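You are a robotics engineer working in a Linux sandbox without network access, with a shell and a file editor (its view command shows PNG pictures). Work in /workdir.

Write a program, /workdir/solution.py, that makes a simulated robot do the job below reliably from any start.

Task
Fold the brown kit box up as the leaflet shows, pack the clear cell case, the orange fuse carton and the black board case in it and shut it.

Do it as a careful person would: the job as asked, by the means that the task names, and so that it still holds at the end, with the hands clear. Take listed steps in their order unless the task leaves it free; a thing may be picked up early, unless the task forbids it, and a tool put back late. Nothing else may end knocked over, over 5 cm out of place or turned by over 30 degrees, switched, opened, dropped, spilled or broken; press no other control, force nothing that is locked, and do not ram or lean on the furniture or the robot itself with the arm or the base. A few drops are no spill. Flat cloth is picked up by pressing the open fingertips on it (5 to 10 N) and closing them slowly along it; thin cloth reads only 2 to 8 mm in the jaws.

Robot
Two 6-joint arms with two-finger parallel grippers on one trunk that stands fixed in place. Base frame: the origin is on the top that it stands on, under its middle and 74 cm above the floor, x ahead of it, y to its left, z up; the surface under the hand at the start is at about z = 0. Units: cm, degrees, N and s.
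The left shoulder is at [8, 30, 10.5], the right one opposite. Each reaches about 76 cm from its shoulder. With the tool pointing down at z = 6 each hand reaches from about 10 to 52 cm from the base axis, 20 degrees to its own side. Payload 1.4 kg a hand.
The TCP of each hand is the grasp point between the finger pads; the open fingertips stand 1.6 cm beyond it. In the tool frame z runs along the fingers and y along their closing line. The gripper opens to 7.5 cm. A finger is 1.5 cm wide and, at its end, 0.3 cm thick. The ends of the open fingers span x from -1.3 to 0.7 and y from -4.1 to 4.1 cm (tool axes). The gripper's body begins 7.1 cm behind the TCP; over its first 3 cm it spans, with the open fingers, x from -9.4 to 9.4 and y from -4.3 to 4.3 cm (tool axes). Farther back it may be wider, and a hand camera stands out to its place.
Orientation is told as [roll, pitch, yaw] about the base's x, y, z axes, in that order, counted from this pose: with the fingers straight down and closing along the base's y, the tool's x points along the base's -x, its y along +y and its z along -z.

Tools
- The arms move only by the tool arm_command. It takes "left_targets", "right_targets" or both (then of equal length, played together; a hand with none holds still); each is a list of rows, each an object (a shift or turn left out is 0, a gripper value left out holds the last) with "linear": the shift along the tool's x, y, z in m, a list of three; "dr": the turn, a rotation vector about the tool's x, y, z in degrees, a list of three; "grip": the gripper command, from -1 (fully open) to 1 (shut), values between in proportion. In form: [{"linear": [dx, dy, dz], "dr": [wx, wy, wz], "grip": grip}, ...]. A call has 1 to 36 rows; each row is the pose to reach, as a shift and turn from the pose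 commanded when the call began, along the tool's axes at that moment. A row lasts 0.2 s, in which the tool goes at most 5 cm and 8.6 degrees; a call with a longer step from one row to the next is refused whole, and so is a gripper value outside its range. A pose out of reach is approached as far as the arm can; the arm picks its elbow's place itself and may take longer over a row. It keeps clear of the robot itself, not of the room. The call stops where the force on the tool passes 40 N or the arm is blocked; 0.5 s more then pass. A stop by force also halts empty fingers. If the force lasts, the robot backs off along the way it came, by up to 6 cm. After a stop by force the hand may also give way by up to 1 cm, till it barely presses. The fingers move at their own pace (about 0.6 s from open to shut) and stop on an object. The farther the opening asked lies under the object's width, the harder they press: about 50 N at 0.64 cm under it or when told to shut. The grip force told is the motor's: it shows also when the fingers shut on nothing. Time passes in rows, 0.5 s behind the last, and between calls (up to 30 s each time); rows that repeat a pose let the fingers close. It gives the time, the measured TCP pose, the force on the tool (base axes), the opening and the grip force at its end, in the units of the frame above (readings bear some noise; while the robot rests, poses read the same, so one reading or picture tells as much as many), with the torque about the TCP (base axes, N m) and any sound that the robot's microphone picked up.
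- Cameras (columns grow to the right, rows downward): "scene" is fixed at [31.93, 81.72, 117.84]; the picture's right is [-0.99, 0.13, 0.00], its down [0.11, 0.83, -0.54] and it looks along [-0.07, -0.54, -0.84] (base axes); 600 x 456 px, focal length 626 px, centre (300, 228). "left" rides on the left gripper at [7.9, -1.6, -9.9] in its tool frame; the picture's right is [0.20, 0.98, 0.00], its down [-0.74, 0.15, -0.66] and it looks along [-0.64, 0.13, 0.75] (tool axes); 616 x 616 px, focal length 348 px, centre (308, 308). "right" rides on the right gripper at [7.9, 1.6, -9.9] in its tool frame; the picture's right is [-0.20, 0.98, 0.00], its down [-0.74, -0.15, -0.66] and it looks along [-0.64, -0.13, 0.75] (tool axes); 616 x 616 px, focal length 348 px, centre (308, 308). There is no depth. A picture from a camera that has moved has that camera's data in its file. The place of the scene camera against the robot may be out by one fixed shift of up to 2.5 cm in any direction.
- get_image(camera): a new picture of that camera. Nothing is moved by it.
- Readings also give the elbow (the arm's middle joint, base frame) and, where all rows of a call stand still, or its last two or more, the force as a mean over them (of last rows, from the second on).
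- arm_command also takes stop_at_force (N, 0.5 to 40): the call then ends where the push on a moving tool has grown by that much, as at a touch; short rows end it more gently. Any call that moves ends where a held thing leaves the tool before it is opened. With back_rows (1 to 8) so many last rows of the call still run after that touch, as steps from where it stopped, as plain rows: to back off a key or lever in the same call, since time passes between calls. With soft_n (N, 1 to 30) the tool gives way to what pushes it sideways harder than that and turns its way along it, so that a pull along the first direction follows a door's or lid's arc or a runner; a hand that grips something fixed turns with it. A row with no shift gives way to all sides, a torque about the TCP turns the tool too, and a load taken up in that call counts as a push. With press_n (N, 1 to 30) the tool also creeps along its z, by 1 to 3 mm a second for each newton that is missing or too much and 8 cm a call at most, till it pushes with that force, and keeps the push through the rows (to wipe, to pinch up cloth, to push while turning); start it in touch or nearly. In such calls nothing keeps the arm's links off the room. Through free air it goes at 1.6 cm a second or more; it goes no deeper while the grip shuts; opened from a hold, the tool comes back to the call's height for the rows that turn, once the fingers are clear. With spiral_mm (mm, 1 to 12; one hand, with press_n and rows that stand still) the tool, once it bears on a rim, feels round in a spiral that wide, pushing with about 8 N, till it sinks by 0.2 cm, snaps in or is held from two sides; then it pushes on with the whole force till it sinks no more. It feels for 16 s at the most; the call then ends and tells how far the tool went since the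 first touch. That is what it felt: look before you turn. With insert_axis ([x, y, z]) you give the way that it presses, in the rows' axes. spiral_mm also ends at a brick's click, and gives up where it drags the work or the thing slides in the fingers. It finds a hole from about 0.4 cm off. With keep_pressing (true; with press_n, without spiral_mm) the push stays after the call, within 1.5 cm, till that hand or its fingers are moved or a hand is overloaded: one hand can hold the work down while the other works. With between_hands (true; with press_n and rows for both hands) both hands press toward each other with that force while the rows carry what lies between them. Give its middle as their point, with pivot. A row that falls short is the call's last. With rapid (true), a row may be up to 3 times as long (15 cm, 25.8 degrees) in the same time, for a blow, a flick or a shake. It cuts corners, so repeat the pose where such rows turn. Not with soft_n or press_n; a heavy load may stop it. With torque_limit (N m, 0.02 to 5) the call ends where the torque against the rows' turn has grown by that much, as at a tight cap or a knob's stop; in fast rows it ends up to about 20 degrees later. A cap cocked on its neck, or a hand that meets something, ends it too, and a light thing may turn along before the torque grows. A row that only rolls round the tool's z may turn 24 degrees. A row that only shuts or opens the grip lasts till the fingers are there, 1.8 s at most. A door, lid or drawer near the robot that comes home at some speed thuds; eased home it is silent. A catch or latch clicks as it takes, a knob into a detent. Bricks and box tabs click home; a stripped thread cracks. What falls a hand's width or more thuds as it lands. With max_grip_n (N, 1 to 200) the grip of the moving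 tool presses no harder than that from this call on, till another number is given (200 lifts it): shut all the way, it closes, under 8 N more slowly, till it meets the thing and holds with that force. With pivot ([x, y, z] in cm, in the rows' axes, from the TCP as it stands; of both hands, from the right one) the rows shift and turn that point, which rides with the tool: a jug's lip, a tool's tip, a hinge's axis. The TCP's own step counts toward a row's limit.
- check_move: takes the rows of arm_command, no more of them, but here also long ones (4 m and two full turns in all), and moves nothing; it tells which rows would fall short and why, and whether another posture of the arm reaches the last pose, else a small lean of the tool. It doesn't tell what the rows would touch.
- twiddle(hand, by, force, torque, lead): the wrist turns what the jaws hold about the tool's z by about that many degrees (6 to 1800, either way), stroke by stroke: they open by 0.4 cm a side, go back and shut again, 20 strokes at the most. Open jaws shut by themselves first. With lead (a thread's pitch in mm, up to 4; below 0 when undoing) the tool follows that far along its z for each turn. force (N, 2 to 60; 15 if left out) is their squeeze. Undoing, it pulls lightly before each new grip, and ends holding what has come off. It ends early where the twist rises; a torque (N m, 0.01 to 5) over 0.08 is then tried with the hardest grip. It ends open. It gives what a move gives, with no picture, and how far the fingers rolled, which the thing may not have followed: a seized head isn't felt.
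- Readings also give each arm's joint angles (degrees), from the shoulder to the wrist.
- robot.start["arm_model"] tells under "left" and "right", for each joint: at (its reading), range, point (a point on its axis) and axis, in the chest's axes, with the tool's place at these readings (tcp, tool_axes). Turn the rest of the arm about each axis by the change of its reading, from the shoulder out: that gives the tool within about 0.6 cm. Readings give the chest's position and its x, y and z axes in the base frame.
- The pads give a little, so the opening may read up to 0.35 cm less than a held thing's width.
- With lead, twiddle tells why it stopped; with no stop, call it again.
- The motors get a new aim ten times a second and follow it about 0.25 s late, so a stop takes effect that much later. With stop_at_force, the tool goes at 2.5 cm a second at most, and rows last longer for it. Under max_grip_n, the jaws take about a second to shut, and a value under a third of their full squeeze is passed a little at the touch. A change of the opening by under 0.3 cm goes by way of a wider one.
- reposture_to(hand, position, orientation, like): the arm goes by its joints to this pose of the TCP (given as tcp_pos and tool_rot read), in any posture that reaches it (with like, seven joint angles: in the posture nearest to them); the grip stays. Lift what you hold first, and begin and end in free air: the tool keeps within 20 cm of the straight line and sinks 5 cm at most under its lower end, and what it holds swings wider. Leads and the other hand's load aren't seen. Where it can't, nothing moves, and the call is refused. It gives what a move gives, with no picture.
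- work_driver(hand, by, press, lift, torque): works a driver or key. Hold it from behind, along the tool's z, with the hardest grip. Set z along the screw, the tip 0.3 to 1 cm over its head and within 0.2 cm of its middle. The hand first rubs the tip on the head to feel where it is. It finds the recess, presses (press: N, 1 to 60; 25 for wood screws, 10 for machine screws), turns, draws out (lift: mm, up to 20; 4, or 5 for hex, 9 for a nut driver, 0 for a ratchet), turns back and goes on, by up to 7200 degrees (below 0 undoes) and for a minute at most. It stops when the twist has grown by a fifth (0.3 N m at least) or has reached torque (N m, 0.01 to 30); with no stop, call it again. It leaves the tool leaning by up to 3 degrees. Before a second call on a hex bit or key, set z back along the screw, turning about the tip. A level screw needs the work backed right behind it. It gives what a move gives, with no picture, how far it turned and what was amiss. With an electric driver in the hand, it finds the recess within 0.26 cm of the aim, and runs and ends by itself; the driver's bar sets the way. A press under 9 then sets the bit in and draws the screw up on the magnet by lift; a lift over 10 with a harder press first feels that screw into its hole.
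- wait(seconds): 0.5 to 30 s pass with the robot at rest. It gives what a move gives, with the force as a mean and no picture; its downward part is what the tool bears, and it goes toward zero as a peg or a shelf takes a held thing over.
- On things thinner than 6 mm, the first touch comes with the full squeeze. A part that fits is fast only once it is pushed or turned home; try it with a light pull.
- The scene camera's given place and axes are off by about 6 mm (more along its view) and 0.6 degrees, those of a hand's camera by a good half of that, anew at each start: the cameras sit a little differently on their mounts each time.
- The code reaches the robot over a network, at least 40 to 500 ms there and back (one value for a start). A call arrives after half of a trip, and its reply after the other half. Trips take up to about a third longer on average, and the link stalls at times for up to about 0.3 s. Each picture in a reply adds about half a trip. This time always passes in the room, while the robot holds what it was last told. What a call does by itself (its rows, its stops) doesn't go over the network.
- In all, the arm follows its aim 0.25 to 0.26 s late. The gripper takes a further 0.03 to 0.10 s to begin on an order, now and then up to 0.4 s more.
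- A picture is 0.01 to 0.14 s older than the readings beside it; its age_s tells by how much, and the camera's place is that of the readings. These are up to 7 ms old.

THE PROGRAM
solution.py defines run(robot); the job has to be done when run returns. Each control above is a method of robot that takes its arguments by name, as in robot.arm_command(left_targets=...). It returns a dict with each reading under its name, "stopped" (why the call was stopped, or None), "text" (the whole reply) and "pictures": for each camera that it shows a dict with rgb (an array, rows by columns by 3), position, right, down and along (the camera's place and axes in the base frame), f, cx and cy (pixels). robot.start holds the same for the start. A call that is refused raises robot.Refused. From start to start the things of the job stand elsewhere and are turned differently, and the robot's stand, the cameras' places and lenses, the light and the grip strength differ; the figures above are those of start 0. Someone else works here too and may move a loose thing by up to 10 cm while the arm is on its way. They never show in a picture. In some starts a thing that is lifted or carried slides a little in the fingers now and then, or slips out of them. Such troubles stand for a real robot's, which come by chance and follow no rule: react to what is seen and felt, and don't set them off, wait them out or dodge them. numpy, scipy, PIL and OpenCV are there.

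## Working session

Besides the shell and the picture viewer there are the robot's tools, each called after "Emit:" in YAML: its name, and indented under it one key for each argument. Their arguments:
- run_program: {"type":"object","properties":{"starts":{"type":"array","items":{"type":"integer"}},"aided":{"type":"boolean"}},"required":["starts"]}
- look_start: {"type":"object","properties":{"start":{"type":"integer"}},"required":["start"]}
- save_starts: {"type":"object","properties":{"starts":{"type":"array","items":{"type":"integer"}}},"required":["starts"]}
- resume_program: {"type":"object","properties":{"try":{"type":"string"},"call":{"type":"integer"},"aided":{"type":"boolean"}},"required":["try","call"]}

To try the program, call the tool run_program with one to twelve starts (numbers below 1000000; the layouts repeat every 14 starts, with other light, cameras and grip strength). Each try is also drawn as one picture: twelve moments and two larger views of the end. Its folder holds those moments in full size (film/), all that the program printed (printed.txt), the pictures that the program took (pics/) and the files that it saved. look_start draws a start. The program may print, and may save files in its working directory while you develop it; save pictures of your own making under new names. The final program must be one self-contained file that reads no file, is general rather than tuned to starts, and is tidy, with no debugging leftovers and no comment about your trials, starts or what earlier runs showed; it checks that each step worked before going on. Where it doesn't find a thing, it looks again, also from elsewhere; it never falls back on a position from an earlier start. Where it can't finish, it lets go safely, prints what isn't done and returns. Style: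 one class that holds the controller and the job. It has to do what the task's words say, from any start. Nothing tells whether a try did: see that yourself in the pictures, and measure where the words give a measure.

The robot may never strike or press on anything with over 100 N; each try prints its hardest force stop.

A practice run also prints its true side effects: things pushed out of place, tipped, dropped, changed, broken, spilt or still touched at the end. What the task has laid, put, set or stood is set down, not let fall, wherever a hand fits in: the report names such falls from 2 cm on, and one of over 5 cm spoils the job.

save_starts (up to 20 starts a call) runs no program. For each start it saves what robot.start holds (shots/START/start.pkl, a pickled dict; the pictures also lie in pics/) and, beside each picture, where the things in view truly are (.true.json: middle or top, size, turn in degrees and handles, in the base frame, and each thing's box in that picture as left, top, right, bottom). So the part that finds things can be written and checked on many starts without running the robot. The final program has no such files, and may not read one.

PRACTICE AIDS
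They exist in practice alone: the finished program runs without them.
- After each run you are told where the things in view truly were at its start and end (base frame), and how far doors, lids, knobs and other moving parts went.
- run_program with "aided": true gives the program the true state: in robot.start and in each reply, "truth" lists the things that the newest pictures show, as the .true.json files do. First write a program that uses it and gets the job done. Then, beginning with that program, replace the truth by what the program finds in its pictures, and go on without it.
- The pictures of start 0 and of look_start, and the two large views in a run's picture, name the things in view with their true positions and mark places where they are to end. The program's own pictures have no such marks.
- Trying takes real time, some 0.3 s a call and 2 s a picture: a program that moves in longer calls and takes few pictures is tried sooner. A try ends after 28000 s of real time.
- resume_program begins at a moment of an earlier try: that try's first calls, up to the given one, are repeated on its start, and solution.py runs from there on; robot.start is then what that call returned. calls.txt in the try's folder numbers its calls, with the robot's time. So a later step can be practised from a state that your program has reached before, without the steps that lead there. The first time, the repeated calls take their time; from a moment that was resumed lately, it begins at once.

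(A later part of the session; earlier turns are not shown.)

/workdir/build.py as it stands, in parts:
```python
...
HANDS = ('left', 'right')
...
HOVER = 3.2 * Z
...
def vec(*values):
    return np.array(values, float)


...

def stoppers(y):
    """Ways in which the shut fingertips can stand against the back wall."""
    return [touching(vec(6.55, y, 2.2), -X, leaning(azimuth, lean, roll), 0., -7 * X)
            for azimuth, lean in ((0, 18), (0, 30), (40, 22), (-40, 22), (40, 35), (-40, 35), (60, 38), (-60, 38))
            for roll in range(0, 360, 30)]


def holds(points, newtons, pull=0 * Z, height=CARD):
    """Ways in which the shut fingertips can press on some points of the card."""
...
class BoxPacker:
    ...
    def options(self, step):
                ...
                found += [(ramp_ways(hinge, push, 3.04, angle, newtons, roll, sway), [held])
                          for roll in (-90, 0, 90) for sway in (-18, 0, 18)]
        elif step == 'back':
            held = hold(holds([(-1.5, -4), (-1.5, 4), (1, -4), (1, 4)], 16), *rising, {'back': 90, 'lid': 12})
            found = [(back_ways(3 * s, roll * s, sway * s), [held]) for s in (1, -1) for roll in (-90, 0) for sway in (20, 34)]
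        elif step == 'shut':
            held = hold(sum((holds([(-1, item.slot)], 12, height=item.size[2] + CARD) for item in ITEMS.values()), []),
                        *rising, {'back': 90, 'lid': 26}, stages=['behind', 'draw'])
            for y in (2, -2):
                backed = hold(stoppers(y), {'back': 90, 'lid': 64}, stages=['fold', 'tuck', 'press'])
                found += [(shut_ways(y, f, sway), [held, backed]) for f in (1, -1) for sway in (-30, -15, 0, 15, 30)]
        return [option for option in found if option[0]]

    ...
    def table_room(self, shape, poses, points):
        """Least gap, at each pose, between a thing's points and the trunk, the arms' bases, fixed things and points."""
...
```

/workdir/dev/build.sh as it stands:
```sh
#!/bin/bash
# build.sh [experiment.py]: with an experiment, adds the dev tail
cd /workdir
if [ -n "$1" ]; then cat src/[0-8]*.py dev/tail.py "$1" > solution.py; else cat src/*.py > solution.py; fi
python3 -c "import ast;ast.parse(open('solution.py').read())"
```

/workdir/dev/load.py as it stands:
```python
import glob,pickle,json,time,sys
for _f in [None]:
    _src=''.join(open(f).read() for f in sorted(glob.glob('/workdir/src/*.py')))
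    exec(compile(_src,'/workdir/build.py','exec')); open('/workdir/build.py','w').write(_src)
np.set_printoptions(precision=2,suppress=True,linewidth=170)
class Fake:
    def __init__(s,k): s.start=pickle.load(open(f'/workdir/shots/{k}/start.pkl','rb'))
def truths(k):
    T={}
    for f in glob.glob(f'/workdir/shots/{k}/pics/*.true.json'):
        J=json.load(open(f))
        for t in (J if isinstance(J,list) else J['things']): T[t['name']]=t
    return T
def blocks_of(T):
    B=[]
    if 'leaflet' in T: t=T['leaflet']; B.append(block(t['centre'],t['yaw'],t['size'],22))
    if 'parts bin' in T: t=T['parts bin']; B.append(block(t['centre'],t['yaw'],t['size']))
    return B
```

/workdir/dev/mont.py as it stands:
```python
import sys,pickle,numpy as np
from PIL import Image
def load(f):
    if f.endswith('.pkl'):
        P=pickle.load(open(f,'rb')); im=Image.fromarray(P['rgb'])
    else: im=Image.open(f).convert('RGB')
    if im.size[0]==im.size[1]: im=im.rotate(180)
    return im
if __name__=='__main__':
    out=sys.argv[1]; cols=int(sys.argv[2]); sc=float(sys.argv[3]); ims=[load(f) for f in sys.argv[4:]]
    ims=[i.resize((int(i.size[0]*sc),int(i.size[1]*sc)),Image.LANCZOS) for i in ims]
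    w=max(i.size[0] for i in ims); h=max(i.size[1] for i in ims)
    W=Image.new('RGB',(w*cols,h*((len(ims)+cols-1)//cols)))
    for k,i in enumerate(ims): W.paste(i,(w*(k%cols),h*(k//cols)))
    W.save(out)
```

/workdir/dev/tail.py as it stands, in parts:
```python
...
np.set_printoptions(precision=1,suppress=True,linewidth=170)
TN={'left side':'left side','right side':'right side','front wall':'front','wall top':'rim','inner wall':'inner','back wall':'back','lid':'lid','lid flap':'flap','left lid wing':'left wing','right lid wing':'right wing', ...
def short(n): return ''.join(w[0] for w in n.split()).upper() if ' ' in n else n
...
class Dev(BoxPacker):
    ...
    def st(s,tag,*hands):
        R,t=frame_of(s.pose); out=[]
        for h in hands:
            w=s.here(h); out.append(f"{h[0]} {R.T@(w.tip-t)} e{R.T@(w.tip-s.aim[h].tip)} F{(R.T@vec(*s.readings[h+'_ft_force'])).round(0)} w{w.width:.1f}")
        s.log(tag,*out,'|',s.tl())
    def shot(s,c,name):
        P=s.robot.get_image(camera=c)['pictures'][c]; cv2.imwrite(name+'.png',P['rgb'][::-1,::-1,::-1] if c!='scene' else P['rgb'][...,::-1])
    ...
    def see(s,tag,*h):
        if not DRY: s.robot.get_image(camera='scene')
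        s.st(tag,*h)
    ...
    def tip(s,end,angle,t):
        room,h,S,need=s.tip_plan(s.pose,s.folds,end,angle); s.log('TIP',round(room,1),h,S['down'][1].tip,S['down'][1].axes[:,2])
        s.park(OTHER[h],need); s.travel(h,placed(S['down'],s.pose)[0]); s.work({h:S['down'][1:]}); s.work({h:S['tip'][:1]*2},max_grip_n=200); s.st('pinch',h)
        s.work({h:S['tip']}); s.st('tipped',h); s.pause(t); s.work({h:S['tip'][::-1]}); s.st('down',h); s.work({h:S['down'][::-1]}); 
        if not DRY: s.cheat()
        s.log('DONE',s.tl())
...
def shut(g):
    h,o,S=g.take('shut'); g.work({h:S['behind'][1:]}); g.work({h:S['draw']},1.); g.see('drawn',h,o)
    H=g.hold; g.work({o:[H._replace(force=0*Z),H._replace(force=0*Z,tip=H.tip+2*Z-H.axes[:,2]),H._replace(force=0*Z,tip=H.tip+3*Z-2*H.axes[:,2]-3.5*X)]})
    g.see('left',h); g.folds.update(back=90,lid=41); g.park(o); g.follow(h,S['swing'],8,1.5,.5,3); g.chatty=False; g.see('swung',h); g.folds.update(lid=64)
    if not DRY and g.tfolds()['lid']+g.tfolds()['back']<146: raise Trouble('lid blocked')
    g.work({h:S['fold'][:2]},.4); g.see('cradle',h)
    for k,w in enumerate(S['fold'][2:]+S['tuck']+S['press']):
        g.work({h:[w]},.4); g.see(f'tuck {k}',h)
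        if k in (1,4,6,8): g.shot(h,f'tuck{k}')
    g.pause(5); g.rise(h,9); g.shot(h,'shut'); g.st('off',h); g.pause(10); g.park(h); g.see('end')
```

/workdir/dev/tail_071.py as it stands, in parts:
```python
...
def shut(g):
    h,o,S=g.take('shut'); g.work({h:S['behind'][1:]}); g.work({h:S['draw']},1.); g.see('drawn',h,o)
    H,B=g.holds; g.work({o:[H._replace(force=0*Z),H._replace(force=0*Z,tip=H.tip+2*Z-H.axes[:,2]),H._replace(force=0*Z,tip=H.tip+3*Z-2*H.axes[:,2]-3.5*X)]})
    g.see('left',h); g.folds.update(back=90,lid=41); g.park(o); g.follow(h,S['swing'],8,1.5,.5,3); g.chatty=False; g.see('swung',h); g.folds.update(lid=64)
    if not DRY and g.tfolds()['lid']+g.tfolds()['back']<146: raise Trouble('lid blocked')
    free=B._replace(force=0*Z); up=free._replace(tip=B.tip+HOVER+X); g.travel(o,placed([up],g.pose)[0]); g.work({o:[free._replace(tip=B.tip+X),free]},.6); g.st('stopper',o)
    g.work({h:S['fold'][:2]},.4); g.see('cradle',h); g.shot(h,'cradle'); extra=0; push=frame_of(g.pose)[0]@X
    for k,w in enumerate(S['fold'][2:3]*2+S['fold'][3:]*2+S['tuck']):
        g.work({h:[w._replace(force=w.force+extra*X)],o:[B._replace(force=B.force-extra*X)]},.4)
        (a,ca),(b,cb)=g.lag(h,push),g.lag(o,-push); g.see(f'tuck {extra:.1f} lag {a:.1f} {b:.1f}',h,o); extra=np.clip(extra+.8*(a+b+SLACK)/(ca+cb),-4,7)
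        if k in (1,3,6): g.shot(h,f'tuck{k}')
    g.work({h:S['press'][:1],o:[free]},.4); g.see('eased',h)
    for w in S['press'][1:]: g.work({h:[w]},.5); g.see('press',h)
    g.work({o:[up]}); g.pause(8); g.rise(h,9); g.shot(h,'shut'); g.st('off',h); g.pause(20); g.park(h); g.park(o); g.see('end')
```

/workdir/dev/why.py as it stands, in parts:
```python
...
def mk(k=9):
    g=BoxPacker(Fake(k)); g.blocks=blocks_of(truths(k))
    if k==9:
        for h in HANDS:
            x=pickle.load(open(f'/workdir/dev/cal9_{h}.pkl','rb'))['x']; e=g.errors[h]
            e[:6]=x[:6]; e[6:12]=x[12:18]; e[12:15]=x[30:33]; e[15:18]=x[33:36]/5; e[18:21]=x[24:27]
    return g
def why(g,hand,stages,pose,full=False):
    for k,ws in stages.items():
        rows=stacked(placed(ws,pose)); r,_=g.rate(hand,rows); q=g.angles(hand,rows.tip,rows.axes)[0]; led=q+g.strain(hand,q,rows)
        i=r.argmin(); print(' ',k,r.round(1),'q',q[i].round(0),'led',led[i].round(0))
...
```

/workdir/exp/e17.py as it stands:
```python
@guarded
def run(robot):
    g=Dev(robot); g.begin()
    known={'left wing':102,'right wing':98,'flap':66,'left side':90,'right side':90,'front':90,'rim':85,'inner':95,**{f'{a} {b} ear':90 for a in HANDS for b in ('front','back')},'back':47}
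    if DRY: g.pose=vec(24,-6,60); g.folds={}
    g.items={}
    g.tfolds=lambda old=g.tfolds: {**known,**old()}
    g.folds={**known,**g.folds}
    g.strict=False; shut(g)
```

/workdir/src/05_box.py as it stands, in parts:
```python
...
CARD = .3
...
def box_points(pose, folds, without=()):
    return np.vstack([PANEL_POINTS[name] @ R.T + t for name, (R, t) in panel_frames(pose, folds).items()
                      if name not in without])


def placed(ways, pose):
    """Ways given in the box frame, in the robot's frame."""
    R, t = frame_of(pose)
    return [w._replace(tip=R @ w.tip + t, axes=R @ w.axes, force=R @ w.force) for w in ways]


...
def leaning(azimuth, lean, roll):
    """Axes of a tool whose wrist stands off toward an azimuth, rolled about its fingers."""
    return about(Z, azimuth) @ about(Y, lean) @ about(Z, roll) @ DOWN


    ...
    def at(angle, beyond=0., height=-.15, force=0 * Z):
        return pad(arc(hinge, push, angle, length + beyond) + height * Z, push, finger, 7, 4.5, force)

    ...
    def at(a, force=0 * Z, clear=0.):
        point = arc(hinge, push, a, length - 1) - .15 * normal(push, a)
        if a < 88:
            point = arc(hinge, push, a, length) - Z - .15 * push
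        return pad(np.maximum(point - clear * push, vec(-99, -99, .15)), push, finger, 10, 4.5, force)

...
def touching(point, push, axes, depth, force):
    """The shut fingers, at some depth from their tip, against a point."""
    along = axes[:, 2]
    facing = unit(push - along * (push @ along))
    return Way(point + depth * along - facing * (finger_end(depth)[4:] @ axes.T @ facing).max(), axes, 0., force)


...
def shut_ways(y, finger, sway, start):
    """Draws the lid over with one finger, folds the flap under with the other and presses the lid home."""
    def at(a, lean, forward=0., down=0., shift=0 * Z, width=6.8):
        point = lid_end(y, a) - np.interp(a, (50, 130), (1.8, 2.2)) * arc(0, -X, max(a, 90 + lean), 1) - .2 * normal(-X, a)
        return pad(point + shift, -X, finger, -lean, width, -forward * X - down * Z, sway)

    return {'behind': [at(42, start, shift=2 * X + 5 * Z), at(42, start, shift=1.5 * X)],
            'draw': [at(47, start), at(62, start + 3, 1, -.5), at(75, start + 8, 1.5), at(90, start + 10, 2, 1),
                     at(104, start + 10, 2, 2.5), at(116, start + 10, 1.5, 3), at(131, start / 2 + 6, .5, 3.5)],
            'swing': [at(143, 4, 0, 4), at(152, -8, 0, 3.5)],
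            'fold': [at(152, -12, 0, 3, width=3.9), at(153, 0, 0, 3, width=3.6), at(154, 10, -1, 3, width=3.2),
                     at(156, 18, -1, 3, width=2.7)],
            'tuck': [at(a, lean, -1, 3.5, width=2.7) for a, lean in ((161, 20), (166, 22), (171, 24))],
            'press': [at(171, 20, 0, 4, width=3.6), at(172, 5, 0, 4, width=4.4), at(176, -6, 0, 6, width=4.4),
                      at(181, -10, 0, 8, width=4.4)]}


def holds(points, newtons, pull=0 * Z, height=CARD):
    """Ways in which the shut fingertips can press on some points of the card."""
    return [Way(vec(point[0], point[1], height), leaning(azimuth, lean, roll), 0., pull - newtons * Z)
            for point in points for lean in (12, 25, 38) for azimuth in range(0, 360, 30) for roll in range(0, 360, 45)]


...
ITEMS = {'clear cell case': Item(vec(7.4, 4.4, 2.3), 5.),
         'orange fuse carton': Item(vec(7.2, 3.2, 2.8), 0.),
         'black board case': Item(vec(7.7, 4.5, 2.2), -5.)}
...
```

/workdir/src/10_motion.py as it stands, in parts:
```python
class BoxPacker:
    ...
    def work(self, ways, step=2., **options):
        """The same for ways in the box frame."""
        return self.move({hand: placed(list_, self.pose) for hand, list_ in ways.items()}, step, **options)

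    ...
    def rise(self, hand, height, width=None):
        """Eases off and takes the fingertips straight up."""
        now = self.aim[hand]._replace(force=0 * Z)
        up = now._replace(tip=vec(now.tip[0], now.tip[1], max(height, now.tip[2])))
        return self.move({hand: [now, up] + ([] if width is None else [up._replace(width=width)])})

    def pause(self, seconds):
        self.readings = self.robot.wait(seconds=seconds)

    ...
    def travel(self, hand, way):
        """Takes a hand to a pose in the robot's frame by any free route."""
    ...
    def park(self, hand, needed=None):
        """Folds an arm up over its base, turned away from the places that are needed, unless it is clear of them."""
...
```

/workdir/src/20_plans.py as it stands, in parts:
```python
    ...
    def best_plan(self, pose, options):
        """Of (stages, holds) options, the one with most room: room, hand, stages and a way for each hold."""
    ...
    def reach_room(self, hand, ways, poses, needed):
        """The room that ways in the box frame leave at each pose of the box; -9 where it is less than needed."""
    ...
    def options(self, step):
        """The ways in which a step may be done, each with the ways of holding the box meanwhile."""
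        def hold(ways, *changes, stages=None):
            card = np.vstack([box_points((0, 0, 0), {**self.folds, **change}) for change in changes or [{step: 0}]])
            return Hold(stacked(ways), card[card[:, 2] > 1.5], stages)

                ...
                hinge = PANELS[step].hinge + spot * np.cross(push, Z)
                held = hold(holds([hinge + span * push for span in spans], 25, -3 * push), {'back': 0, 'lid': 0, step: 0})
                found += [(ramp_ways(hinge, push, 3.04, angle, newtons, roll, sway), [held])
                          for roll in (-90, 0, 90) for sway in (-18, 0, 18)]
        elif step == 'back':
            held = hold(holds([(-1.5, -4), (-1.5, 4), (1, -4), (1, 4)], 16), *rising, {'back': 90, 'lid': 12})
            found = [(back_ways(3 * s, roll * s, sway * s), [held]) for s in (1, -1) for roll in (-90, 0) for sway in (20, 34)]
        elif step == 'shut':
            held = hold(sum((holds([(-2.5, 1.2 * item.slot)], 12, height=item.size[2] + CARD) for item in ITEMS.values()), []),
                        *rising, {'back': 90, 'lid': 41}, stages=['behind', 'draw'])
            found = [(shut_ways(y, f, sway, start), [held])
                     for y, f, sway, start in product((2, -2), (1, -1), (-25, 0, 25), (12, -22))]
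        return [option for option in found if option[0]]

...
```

Emit:
resume_program:
  try: "068_start9"
  call: 513
  aided: true

```text
start 9: the program ran to its end; ended at 1413 s after 50 calls; force stops 0; side effects: none; picture: runs/072_start9/film.png
truly, at the start (base frame, cm): brown kit box middle [20.9, -14.1, 0.2], turned 139.0 degrees; clear cell case middle [0.9, -11.5, 1.2], turned 148.0 degrees; brown kit box inside top [20.8, -14.3, 0.3], turned 139.0 degrees; orange fuse carton middle [20.2, 21.5, 1.4], turned -114.0 degrees; black board case middle [10.8, -47.2, 1.1], turned 38.0 degrees; parts bin middle [53.5, 35.0, 6.3], turned -90.0 degrees; brown kit box left side middle [29.2, -21.5, 0.2], turned to 0.0 degrees (shut 90.0, open 0.0); brown kit box left front ear middle [34.8, -15.1, 0.2], turned to 0.0 degrees (shut 90.0, open 0.0); brown kit box left back ear middle [23.7, -27.7, 0.2], turned to 0.0 degrees (shut 90.0, open 0.0); leaflet middle [54.7, -15.6, 13.3], turned -85.0 degrees; brown kit box left lid wing middle [17.6, -33.2, 0.2], turned to 0.0 degrees (shut 90.0, open 0.0); brown kit box front wall middle [26.4, -7.8, 0.2], turned to -0.0 degrees (shut 90.0, open 0.0); brown kit box back wall middle [15.3, -20.4, 0.2], turned to -0.0 degrees (shut 90.0, open 0.0); brown kit box wall top middle [27.9, -6.1, 0.2], turned to -0.0 degrees (shut 90.0, open 0.0); brown kit box inner wall middle [29.4, -4.4, 0.2], turned to 0.0 degrees (shut 90.0, open 0.0); brown kit box lid middle [10.2, -26.3, 0.2], turned to -0.0 degrees (shut 90.0, open 0.0)
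truly, at the end (base frame, cm): brown kit box middle [24.2, -5.7, 0.2], turned -32.0 degrees; clear cell case middle [20.1, -3.2, 1.5], turned 148.0 degrees; brown kit box inside top [24.3, -5.5, 0.3], turned -32.0 degrees; orange fuse carton middle [24.3, -5.5, 1.7], turned 148.0 degrees; black board case middle [28.7, -8.4, 1.4], turned 147.0 degrees; brown kit box lid flap middle [26.9, -1.2, 15.8], turned to 29.5 degrees (shut 90.0, open 0.0); brown kit box wall top middle [21.0, -10.9, 4.1], turned to 82.8 degrees (shut 90.0, open 0.0); brown kit box left lid wing middle [20.2, 4.0, 8.9], turned to 102.4 degrees (shut 90.0, open 0.0); brown kit box front wall middle [20.8, -11.2, 2.1], turned to 89.3 degrees (shut 90.0, open 0.0); brown kit box inner wall middle [21.2, -10.6, 2.2], turned to 96.1 degrees (shut 90.0, open 0.0); brown kit box lid middle [28.1, 0.8, 9.0], turned to 51.3 degrees (shut 90.0, open 0.0); brown kit box right side middle [32.0, -10.5, 2.1], turned to 89.3 degrees (shut 90.0, open 0.0); brown kit box left front ear middle [15.3, -7.3, 2.1], turned to 89.5 degrees (shut 90.0, open 0.0); brown kit box back wall middle [28.2, 0.8, 1.7], turned to 51.2 degrees (shut 90.0, open 0.0); brown kit box left side middle [16.4, -0.9, 2.1], turned to 90.1 degrees (shut 90.0, open 0.0); parts bin middle [53.5, 35.0, 6.3], turned -90.0 degrees
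truly, parts that move: brown kit box left side turns from 90 (shut) to 0 (open) degrees: 0 at the start, 0 to 90.2 on the way, 90.1 at the end; brown kit box left front ear turns from 90 (shut) to 0 (open) degrees: 0 at the start, 0 to 89.5 on the way, 89.5 at the end; brown kit box left back ear turns from 90 (shut) to 0 (open) degrees: 0 at the start, 0 to 92.5 on the way, 89.7 at the end; brown kit box left lid wing turns from 90 (shut) to 0 (open) degrees: 0 at the start, 0 to 102.6 on the way, 102.4 at the end; brown kit box front wall turns from 90 (shut) to 0 (open) degrees: -0 at the start, -0 to 89.3 on the way, 89.3 at the end; brown kit box back wall turns from 90 (shut) to 0 (open) degrees: -0 at the start, -0 to 90.7 on the way, 51.2 at the end; brown kit box wall top turns from 90 (shut) to 0 (open) degrees: -0 at the start, -0 to 82.8 on the way, 82.8 at the end; brown kit box inner wall turns from 90 (shut) to 0 (open) degrees: 0 at the start, 0 to 96.1 on the way, 96.1 at the end
```

```bash
cd /workdir; d=$(ls -d runs/* | tail -1); cut -c1-190 $d/log.txt | grep -vE 'found|slide' ; python3 dev/mont.py /tmp/m.png 3 .5 $(ls $d/tuck*.png $d/shut.png $d/film/11* 2>/dev/null)
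```

```text
#6 t1344 PLAN shut 0.5 left [16.4  2.  15.1] 1 hold [-2.5 -6.   2.5] [ 0.   0.4 -0.9]
#8 t1350 hold r [-2.4 -6.3  3. ] e[ 0.1 -0.3  0.5] F[-2. -1. 18.] w0.0 | LW=103 RW=98 flap=66 LS=90 RS=89 front=89 rim=83 inner=96 LFE=90 LBE=92 RFE=90 RBE=90 back=46 box[23.9 -5.9 59. ]
#12 t1359 drawn l [-2.3  2.3 11.1] e[ 0.9  0.3 -0.7] F[6. 5. 1.] w6.9 r [-2.4 -6.2  3. ] e[ 0.1 -0.2  0.5] F[-1. -1. 16.] w0.0 | RW=104 back=91 lid=36 box[23.9 -5.9 59. ]
#14 t1362 left l [-2.3  2.4 11.1] e[ 0.9  0.4 -0.6] F[5. 3. 0.] w6.9 |  box[23.9 -5.9 59. ]
#20 t1372 swung l [-4.4  2.4  8.6] e[ 1.   0.4 -0.6] F[-4. -5.  4.] w6.9 | lid=60 box[23.9 -6.  59. ]
#22 t1374 cradle l [-4.2  2.5  8.2] e[-0.3  0.5 -0.4] F[ 5.  5. -2.] w3.6 | flap=71 lid=65 box[23.8 -6.2 60. ]
#24 t1376 tuck 0 l [-4.   2.4  7.7] e[-0.2  0.4 -0.5] F[1. 1. 1.] w3.2 | flap=76 back=87 lid=70 box[24.  -5.9 59. ]
#26 t1378 tuck 1 l [-3.8  2.3  7.2] e[-0.2  0.3 -0.5] F[ 3.  3. -0.] w2.7 | back=85 lid=76 box[24.1 -5.7 58. ]
#29 t1380 tuck 2 l [-4.1  2.3  6.3] e[-0.2  0.3 -0.6] F[0. 0. 2.] w2.8 | LBE=89 lid=80 box[24.1 -5.7 58. ]
#31 t1382 tuck 3 l [-4.2  2.3  6.2] e[-0.   0.3  0.2] F[6. 5. 2.] w2.8 |  box[24.1 -5.7 58. ]
#33 t1383 tuck 4 l [-4.3  2.2  6.3] e[0.  0.2 1.1] F[-0.  2.  7.] w2.4 |  box[24.1 -5.7 58. ]
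#36 t1385 tuck 5 l [-4.8  2.3  5.2] e[-0.1  0.3  0.1] F[-3. -1.  4.] w3.6 | flap=58 back=88 lid=82 box[24.1 -5.7 58. ]
#38 t1387 tuck 6 l [-5.3  2.3  5.1] e[ 0.   0.3 -0.3] F[-9. -5.  5.] w4.4 | flap=44 back=90 lid=84 box[24.1 -5.7 58. ]
#41 t1388 tuck 7 l [-5.3  2.3  5.2] e[0.1 0.3 0.1] F[-5. -2.  8.] w4.4 | flap=35 box[24.1 -5.7 58. ]
#43 t1390 tuck 8 l [-5.2  2.4  4.9] e[0.2 0.4 0.5] F[-4. -3. 13.] w4.4 | flap=10 lid=88 box[24.1 -5.7 58. ]
#47 t1398 off l [-5.2  2.2  8.9] e[ 0.2  0.2 -0.1] F[-1. -0. -3.] w4.4 | flap=28 back=84 lid=74 box[24.1 -5.7 58. ]
#50 t1413 end | back=51 lid=51 box[24.2 -5.7 58. ]
```

View /tmp/m.png

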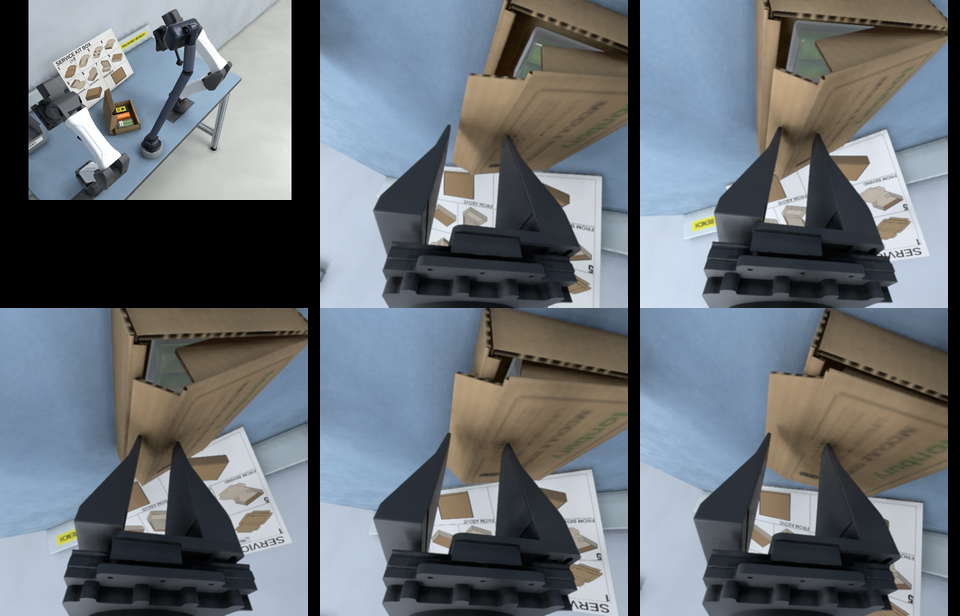

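```bash
cd /workdir; export OMP_NUM_THREADS=1
python3 - <<'E'
p='src/05_box.py'; s=open(p).read()
a=s.index("            'fold': [at(152, -12"); b=s.index("            'press': [at(171, 20")
s=s[:a]+'''            'cradle': [at(150, -12, 0, 3, width=3.7), at(150, 4, -1, 3, width=3.6)],
            'fold': [at(151, 13, -5, 3.5, width=3.2), at(154, 18, -5, 3.5, width=2.8)],
            'tuck': [at(a, lean, -5, 3.5, width=2.8) for a, lean in ((160, 20), (165, 22), (170, 24))],
'''+s[b:]
s=s.replace("at(152, -8, 0, 3.5)]","at(150, -8, 0, 3.5)]")
s=s.replace("def holds(",'''def stoppers(y):
    """Ways in which the shut fingertips can stand against the back wall."""
    return [touching(vec(6.55, y, 2.2), -X, leaning(azimuth, lean, roll), 0., -5 * X)
            for azimuth, lean in ((0, 18), (0, 30), (40, 22), (-40, 22), (40, 35), (-40, 35), (60, 38), (-60, 38))
            for roll in range(0, 360, 30)]


def holds(''')
open(p,'w').write(s)
p='src/20_plans.py'; s=open(p).read()
a=s.index("            found = [(shut_ways(y, f, sway, start)"); b=s.index("        return [option for option")
s=s[:a]+'''            for y in (2, -2):
                backed = hold(stoppers(y), {'back': 90, 'lid': 64}, stages=['fold', 'tuck'])
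                found += [(shut_ways(y, f, sway, start), [held, backed]) for f, sway, start in product((1, -1), (-30, -15, 0, 15, 30), (12, 0, -20))]
'''+s[b:]
open(p,'w').write(s)
E
cat > /tmp/scan9.py <<'E'
exec(open('/workdir/dev/why.py').read())
g=mk(9); g.pose=vec(24,-6,55)
g.folds={'left side':90,'right side':90,'front':90,'rim':85,'inner':95,**{f'{a} {b} ear':90 for a in HANDS for b in ('front','back')},'back':48,'left wing':100,'right wing':100,'flap':66}
O=g.options('shut'); lab=[(y,)+k for y in (2,-2) for k in product((1, -1), (-30, -15, 0, 15, 30), (12, 0, -20))]
poses=np.array(list(product(np.arange(14.,39,3),np.arange(-24.,1,4),np.arange(-180.,180,15))))
poses=poses[g.table_room(box_points((0,0,0),g.folds)[::2],poses,np.zeros((0,3)))>1.2]
t=time.time()
R=np.array([np.max([g.reach_room(h,sum(S.values(),[]),poses,.8) for h in HANDS],0) for S,_ in O]); print(len(poses),(R.max(0)>0).sum(),time.time()-t)
res=[]
idx=np.flatnonzero(R.max(0)>1.2); idx=np.random.default_rng(0).permutation(idx)[:150]
for k in idx:
    r,h,S,H=g.best_plan(poses[k],[O[i] for i in np.flatnonzero(R[:,k]>0)])
    if h: res.append((round(r,2),poses[k],h,lab[[o[0] is S for o in O].index(True)],H[0].tip[1],H[0].axes[:,2],H[1].axes[:,2]))
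print(time.time()-t,len(res))
for r in sorted(res,key=lambda r:-r[0])[:22]: print(*r)
E
python3 /tmp/scan9.py
```

```text
674 622 3.3335843086242676
25.83036470413208 86
0.88 [ 23. -16.  15.] right (-2, 1, -30, 12) 6.0 [ 0.37 -0.21 -0.91] [-0.44 -0.37 -0.82]
0.82 [ 26.   0. -15.] right (-2, -1, -30, 0) 6.0 [-0.   -0.62 -0.79] [-0.31 -0.53 -0.79]
0.8 [ 23. -16.  30.] right (2, 1, -30, 12) 6.0 [ 0.37 -0.21 -0.91] [-0.29 -0.24 -0.93]
0.79 [  29.  -12. -150.] left (-2, -1, -30, 0) 6.0 [-0.   -0.42 -0.91] [-0.5   0.   -0.87]
0.76 [  32.  -12. -165.] left (-2, -1, -30, -20) 6.0 [-0.   -0.42 -0.91] [-0.44 -0.37 -0.82]
0.75 [  29.    0. -180.] left (-2, -1, -30, 12) 6.0 [-0.   -0.42 -0.91] [-0.29 -0.24 -0.93]
0.74 [20. -8. 75.] right (-2, 1, 0, 12) 6.0 [ 0.21 -0.37 -0.91] [-0.31  0.   -0.95]
0.7 [  29.   -8. -180.] left (-2, -1, -30, -20) 6.0 [-0.   -0.42 -0.91] [-0.29 -0.24 -0.93]
0.7 [ 26.  -4. 165.] right (2, 1, 30, 0) -6.0 [ 0.    0.62 -0.79] [-0.31  0.   -0.95]
0.69 [ 26. -16. 150.] right (2, 1, 15, -20) -6.0 [ 0.    0.62 -0.79] [-0.29  0.24 -0.93]
0.69 [  29.  -16. -165.] left (-2, -1, -30, -20) 6.0 [-0.   -0.42 -0.91] [-0.5   0.   -0.87]
0.61 [23. -4. 15.] left (2, 1, 30, 0) -6.0 [ 0.    0.62 -0.79] [-0.31  0.53 -0.79]
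0.57 [  23.    0. -135.] left (2, -1, -30, -20) 6.0 [-0.   -0.62 -0.79] [-0.29 -0.24 -0.93]
0.56 [20.  0. 15.] right (-2, -1, -30, 12) 6.0 [ 0.31 -0.53 -0.79] [-0.31  0.   -0.95]
0.54 [ 29. -12. 165.] right (2, 1, 15, -20) -6.0 [ 0.    0.62 -0.79] [-0.29  0.24 -0.93]
0.54 [  20.   -4. -135.] left (2, -1, -30, 12) 6.0 [-0.   -0.62 -0.79] [-0.29 -0.24 -0.93]
0.53 [ 32.  -4. 150.] right (2, 1, 30, 12) -6.0 [ 0.    0.62 -0.79] [-0.31  0.   -0.95]
0.52 [ 23.  -8. 150.] right (2, 1, 30, 0) -6.0 [ 0.    0.62 -0.79] [-0.31  0.   -0.95]
0.51 [20. -4.  0.] right (2, -1, -30, 12) 6.0 [-0.   -0.62 -0.79] [-0.29 -0.24 -0.93]
0.51 [23. -8.  0.] right (2, -1, -30, 12) 6.0 [-0.   -0.62 -0.79] [-0.29 -0.24 -0.93]
0.5 [ 20.  -4. -30.] right (-2, -1, -30, 12) 6.0 [-0.   -0.62 -0.79] [-0.31 -0.53 -0.79]
0.46 [ 20.  -8. -15.] right (-2, -1, -15, 0) 6.0 [ 0.31 -0.53 -0.79] [-0.31 -0.53 -0.79]
```

```bash
cd /workdir; export OMP_NUM_THREADS=1
python3 - <<'E'
p='src/20_plans.py'; s=open(p).read()
a=s.index("            held = hold(sum((holds([(-2.5"); b=s.index("        return [option for option")
s=s[:a]+'''            for size, slot in list(ITEMS.values())[::2]:
                y = -4.5 * np.sign(slot)
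                held = hold(holds([(-2.5, 1.2 * slot)], 12, height=size[2] + CARD), *rising, {'back': 90, 'lid': 41}, stages=['behind', 'draw'])
                backed = hold(stoppers(y), {'back': 90, 'lid': 64}, stages=['fold', 'tuck'])
                found += [(shut_ways(y, f, sway, start), [held, backed]) for f, sway, start in product((1, -1), (-30, -15, 0, 15, 30), (12, 0, -20))]
'''+s[b:]
open(p,'w').write(s)
E
sed -i 's/for y in (2,-2) for k/for y in (-4.5,4.5) for k/' /tmp/scan9.py; python3 /tmp/scan9.py
```

```text
674 633 2.9705519676208496
18.524598836898804 83
1.21 [  29.   -4. -180.] left (-4.5, -1, -30, 0) 6.0 [ 0.18 -0.1  -0.98] [-0.29 -0.24 -0.93]
1.11 [  26.   -8. -165.] left (-4.5, -1, -30, 0) 6.0 [ 0.18 -0.1  -0.98] [-0.29 -0.24 -0.93]
1.08 [20. -8. 30.] right (-4.5, 1, -15, 12) 6.0 [ 0.42 -0.   -0.91] [-0.29 -0.24 -0.93]
0.87 [ 23.  -4. -15.] right (-4.5, -1, -15, 12) 6.0 [-0.   -0.62 -0.79] [-0.31 -0.53 -0.79]
0.85 [ 23.   0. -15.] right (-4.5, -1, -15, 12) 6.0 [-0.   -0.62 -0.79] [-0.31 -0.53 -0.79]
0.83 [ 26.   0. 165.] right (4.5, 1, 30, 0) -6.0 [ 0.21  0.37 -0.91] [-0.31  0.   -0.95]
0.81 [ 20.   0. -30.] right (-4.5, -1, -15, 12) 6.0 [-0.   -0.62 -0.79] [-0.29 -0.24 -0.93]
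0.79 [  29.  -12. -150.] left (-4.5, -1, -30, 12) 6.0 [-0.   -0.42 -0.91] [-0.29 -0.24 -0.93]
0.75 [20. -8. 60.] right (-4.5, 1, 0, 12) 6.0 [ 0.37 -0.21 -0.91] [-0.31  0.   -0.95]
0.68 [  29.  -16. -150.] left (-4.5, -1, -30, 12) 6.0 [-0.   -0.42 -0.91] [-0.29 -0.24 -0.93]
0.68 [20.  0. 15.] left (4.5, 1, 0, 12) -6.0 [ 0.    0.62 -0.79] [-0.29  0.24 -0.93]
0.67 [  32.  -20. -165.] left (-4.5, -1, -30, -20) 6.0 [-0.   -0.42 -0.91] [-0.44 -0.37 -0.82]
0.67 [  26.    0. -165.] left (-4.5, -1, -15, 0) 6.0 [-0.   -0.62 -0.79] [-0.29 -0.24 -0.93]
0.66 [23. -8. 60.] right (-4.5, 1, 0, 12) 6.0 [ 0.31 -0.53 -0.79] [-0.31  0.   -0.95]
0.66 [ 29.  -4. 165.] right (4.5, 1, 30, 12) -6.0 [ 0.    0.62 -0.79] [-0.31  0.   -0.95]
0.62 [ 26. -12.  30.] left (4.5, 1, 30, 12) -6.0 [ 0.    0.62 -0.79] [-0.29  0.24 -0.93]
0.62 [23. -4. 15.] left (4.5, 1, 30, 0) -6.0 [ 0.    0.42 -0.91] [-0.29  0.24 -0.93]
0.59 [20. -8. 15.] left (4.5, 1, 15, 12) -6.0 [ 0.    0.62 -0.79] [-0.31  0.53 -0.79]
0.57 [23. -8. 15.] left (4.5, 1, 15, 12) -6.0 [ 0.    0.62 -0.79] [-0.29  0.24 -0.93]
0.56 [  26.   -4. -150.] left (-4.5, -1, -15, 12) 6.0 [-0.   -0.62 -0.79] [-0.29 -0.24 -0.93]
0.55 [ 20. -12.  15.] left (4.5, 1, 15, 12) -6.0 [ 0.    0.62 -0.79] [-0.29  0.24 -0.93]
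0.54 [ 29. -12. 165.] right (4.5, 1, 15, 0) -6.0 [ 0.    0.62 -0.79] [-0.29  0.24 -0.93]
```

```bash
cd /workdir; export OMP_NUM_THREADS=1
python3 - <<'E'
p='dev/tail.py'; s=open(p).read()
a=s.index("    g.work({h:S['fold'][:2]},.4); g.see('cradle',h)")
s=s[:a].replace("H=g.hold; g.work({o:[H._replace(force=0*Z),H._replace(force=0*Z,tip=H.tip+2*Z","H,B=g.holds; g.work({o:[H._replace(force=0*Z),H._replace(force=0*Z,tip=H.tip+2*Z")+'''    free=B._replace(force=0*Z); up=free._replace(tip=B.tip+HOVER+X); g.travel(o,placed([up],g.pose)[0]); g.work({o:[free._replace(tip=B.tip+X),free]},.6); g.st('stopper',o)
    g.work({h:S['cradle']},.4); g.see('cradle',h)
    for k,w in enumerate(S['fold']+S['tuck']+S['press']):
        g.work({h:[w],o:[B if k<5 else free]},.4); g.see(f'tuck {k}',h,o)
        if k in (1,4,6,8): g.shot(h,f'tuck{k}')
    g.work({o:[up]}); g.pause(5); g.rise(h,9); g.shot(h,'shut'); g.st('off',h); g.pause(10); g.park(h); g.park(o); g.see('end')
'''
s=s.replace("<146","<142")
open(p,'w').write(s)
E
dev/build.sh exp/e17.py; python3 dev/dry.py 9; head -1 /tmp/dry/log.txt; tail -1 /tmp/dry/log.txt; rm /tmp/m.png
```

```text
#7 t8 PLAN shut 0.3 right [17.3 -4.5 13.1] 1 hold [-2.5  6.   2.6] [ 0.3 -0.5 -0.8]
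#41 t80 end |  box[  20.9  -14.1 -131. ]
```

Emit:
resume_program:
  try: "068_start9"
  call: 513
  aided: true

```text
start 9: the program ran to its end; ended at 1432 s after 54 calls; force stops 0; side effects: none; picture: runs/073_start9/film.png
truly, at the start (base frame, cm): brown kit box middle [20.9, -14.1, 0.2], turned 139.0 degrees; clear cell case middle [0.9, -11.5, 1.2], turned 148.0 degrees; brown kit box inside top [20.8, -14.3, 0.3], turned 139.0 degrees; orange fuse carton middle [20.2, 21.5, 1.4], turned -114.0 degrees; black board case middle [10.8, -47.2, 1.1], turned 38.0 degrees; parts bin middle [53.5, 35.0, 6.3], turned -90.0 degrees; brown kit box left side middle [29.2, -21.5, 0.2], turned to 0.0 degrees (shut 90.0, open 0.0); brown kit box left front ear middle [34.8, -15.1, 0.2], turned to 0.0 degrees (shut 90.0, open 0.0); brown kit box left back ear middle [23.7, -27.7, 0.2], turned to 0.0 degrees (shut 90.0, open 0.0); leaflet middle [54.7, -15.6, 13.3], turned -85.0 degrees; brown kit box left lid wing middle [17.6, -33.2, 0.2], turned to 0.0 degrees (shut 90.0, open 0.0); brown kit box front wall middle [26.4, -7.8, 0.2], turned to -0.0 degrees (shut 90.0, open 0.0); brown kit box back wall middle [15.3, -20.4, 0.2], turned to -0.0 degrees (shut 90.0, open 0.0); brown kit box wall top middle [27.9, -6.1, 0.2], turned to -0.0 degrees (shut 90.0, open 0.0); brown kit box inner wall middle [29.4, -4.4, 0.2], turned to 0.0 degrees (shut 90.0, open 0.0); brown kit box lid middle [10.2, -26.3, 0.2], turned to -0.0 degrees (shut 90.0, open 0.0)
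truly, at the end (base frame, cm): brown kit box middle [23.6, -6.6, 0.2], turned -33.0 degrees; clear cell case middle [19.7, -3.9, 1.5], turned 147.0 degrees; brown kit box inside top [23.7, -6.4, 0.3], turned -33.0 degrees; orange fuse carton middle [23.8, -6.3, 1.7], turned 147.0 degrees; black board case middle [28.1, -9.3, 1.4], turned 145.0 degrees; brown kit box wall top middle [20.2, -11.7, 4.1], turned to 84.2 degrees (shut 90.0, open 0.0); brown kit box front wall middle [20.1, -12.0, 2.1], turned to 89.2 degrees (shut 90.0, open 0.0); brown kit box inner wall middle [20.5, -11.4, 2.2], turned to 94.7 degrees (shut 90.0, open 0.0); brown kit box right side middle [31.3, -11.6, 2.1], turned to 89.4 degrees (shut 90.0, open 0.0); brown kit box lid middle [24.0, -6.0, 4.2], turned to 92.1 degrees (shut 90.0, open 0.0); brown kit box left back ear middle [21.2, 2.3, 2.1], turned to 89.3 degrees (shut 90.0, open 0.0); brown kit box left lid wing middle [16.9, -1.6, 2.8], turned to 102.5 degrees (shut 90.0, open 0.0); brown kit box left side middle [16.0, -1.5, 2.1], turned to 90.1 degrees (shut 90.0, open 0.0); brown kit box back wall middle [27.2, -1.1, 2.1], turned to 86.7 degrees (shut 90.0, open 0.0); parts bin middle [53.5, 35.0, 6.3], turned -90.0 degrees; leaflet middle [54.9, -15.6, 13.3], turned -86.0 degrees
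truly, parts that move: brown kit box left side turns from 90 (shut) to 0 (open) degrees: 0 at the start, 0 to 90.2 on the way, 90.1 at the end; brown kit box left front ear turns from 90 (shut) to 0 (open) degrees: 0 at the start, 0 to 0 on the way, 0 at the end; brown kit box left back ear turns from 90 (shut) to 0 (open) degrees: 0 at the start, 0 to 92.5 on the way, 89.3 at the end; brown kit box left lid wing turns from 90 (shut) to 0 (open) degrees: 0 at the start, 0 to 102.6 on the way, 102.5 at the end; brown kit box front wall turns from 90 (shut) to 0 (open) degrees: -0 at the start, -0 to 89.3 on the way, 89.2 at the end; brown kit box back wall turns from 90 (shut) to 0 (open) degrees: -0 at the start, -0 to 90.8 on the way, 86.7 at the end; brown kit box wall top turns from 90 (shut) to 0 (open) degrees: -0 at the start, -0 to 84.2 on the way, 84.2 at the end; brown kit box inner wall turns from 90 (shut) to 0 (open) degrees: 0 at the start, 0 to 96.1 on the way, 94.7 at the end
```

```bash
cd /workdir; d=$(ls -d runs/* | tail -1); cut -c1-190 $d/log.txt | grep -vE 'found|slide' ; python3 dev/mont.py /tmp/m.png 3 .5 $(ls $d/tuck*.png $d/shut.png $d/film/11* 2>/dev/null)
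```

```text
#6 t1344 PLAN shut 0.3 right [17.3 -4.5 13.1] 1 hold [-2.5  6.   2.6] [ 0.4 -0.2 -0.9]
#8 t1354 hold l [-2.7  6.1  2.6] e[-0.2  0.1  0. ] F[ 4.  3. 13.] w0.0 | LW=103 RW=98 flap=66 LS=90 RS=89 front=89 rim=84 inner=95 LFE=90 LBE=92 RFE=90 RBE=90 back=46 box[23.9 -5.9 59. ]
#12 t1366 drawn r [-3.3 -4.5 10.1] e[-0.2  0.  -0.7] F[-2.  2. -1.] w6.9 l [-2.7  6.1  2.6] e[-0.2  0.1  0. ] F[ 3.  0. 14.] w0.0 | back=91 lid=43 box[23.9 -5.9 59. ]
#14 t1368 left r [-3.4 -4.5 10. ] e[-0.3  0.  -0.7] F[-2.  2. -1.] w6.9 |  box[23.9 -6.  58. ]
#20 t1379 swung r [-5.  -4.6  9.1] e[ 0.2 -0.1 -0.4] F[-6.  3. -2.] w6.8 | lid=59 box[23.9 -6.1 58. ]
#22 t1386 stopper l [ 7.1 -4.5  2.1] e[0. 0. 0.] F[ 2. 10. -0.] w0.0 |  box[23.9 -6.1 58. ]
#24 t1388 cradle r [-3.5 -4.7  8.7] e[ 0.1 -0.2 -0.2] F[2. 0. 2.] w3.7 | flap=77 box[23.9 -6.  58. ]
#26 t1390 tuck 0 r [-2.6 -4.7  8.7] e[ 0.9 -0.2  0.2] F[-2. -0.  2.] w3.2 l [ 6.5 -4.5  2.2] e[-0.6  0.   0.2] F[ 4.  3. -1.] w0.0 | flap=107 back=88 box[23.9 -6.1 58. ]
#28 t1392 tuck 1 r [-2.3 -4.7  8.5] e[ 1.2 -0.2  0.4] F[-2. -0.  0.] w2.6 l [ 6.4 -4.5  2.2] e[-0.7  0.   0.2] F[ 3.  8. -2.] w0.0 | flap=130 box[23.9 -6.2 58. ]
#30 t1393     ! stopped in row 1 (right hand): the held thing left the tool; the commanded pose is now the measured one ['stopped in row 1 (right hand): the held thing left the tool; the com
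#31 t1393 tuck 2 r [-2.2 -4.8  8.5] e[0. 0. 0.] F[-2.  0. -0.] w2.8 l [ 6.7 -4.4  2.2] e[0. 0. 0.] F[-0. -1.  0.] w0.0 | lid=57 box[23.8 -6.2 58. ]
#33 t1396 tuck 3 r [-2.8 -4.9  6.9] e[ 1.4 -0.4  0.7] F[ 0. -0.  2.] w2.8 l [ 6.2 -4.4  2.3] e[-0.8  0.1  0.2] F[ 3. -1.  2.] w0.0 | flap=134 back=90 lid=67 box[23.8 -6.2 58. ]
#35 t1397 tuck 4 r [-2.9 -4.9  6.3] e[ 1.4 -0.4  0.9] F[ 0. -1.  4.] w2.8 l [ 6.2 -4.4  2.3] e[-0.9  0.1  0.2] F[ 3. -2.  3.] w0.0 | lid=70 box[23.8 -6.2 58. ]
#38 t1400 tuck 5 r [-4.5 -4.8  4.9] e[ 0.3 -0.3 -0.3] F[ 1. -2.  1.] w3.6 l [ 6.8 -4.5  2.1] e[-0.3 -0.   0.1] F[-0.  6.  0.] w0.0 | flap=96 lid=81 box[23.7 -6.4 57. ]
#40 t1402 tuck 6 r [-5.  -4.7  5.1] e[ 0.3 -0.2 -0.3] F[-4.  1.  0.] w4.4 l [ 6.8 -4.5  2.1] e[-0.3 -0.   0.1] F[ 1.  5. -0.] w0.0 | flap=94 lid=83 box[23.6 -6.6 57. ]
#43 t1403 tuck 7 r [-5.2 -4.7  4.4] e[ 0.2 -0.2 -0.7] F[-6.  3. -2.] w4.4 l [ 6.8 -4.5  2.1] e[-0.3 -0.   0.1] F[ 1.  5. -0.] w0.0 | flap=92 lid=89 box[23.6 -6.6 57. ]
#45 t1405 tuck 8 r [-5.1 -4.7  4. ] e[ 0.3 -0.2 -0.5] F[-4.  2.  4.] w4.4 l [ 6.8 -4.6  2.1] e[-0.3 -0.1  0.1] F[1. 5. 0.] w0.0 | flap=88 lid=93 box[23.6 -6.6 57. ]
#50 t1414 off r [-5.5 -4.6  8.8] e[-0.1 -0.1 -0.2] F[ 2.  1. -4.] w4.4 | LBE=89 back=87 box[23.6 -6.6 57. ]
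#54 t1432 end |  box[23.6 -6.6 57. ]
```

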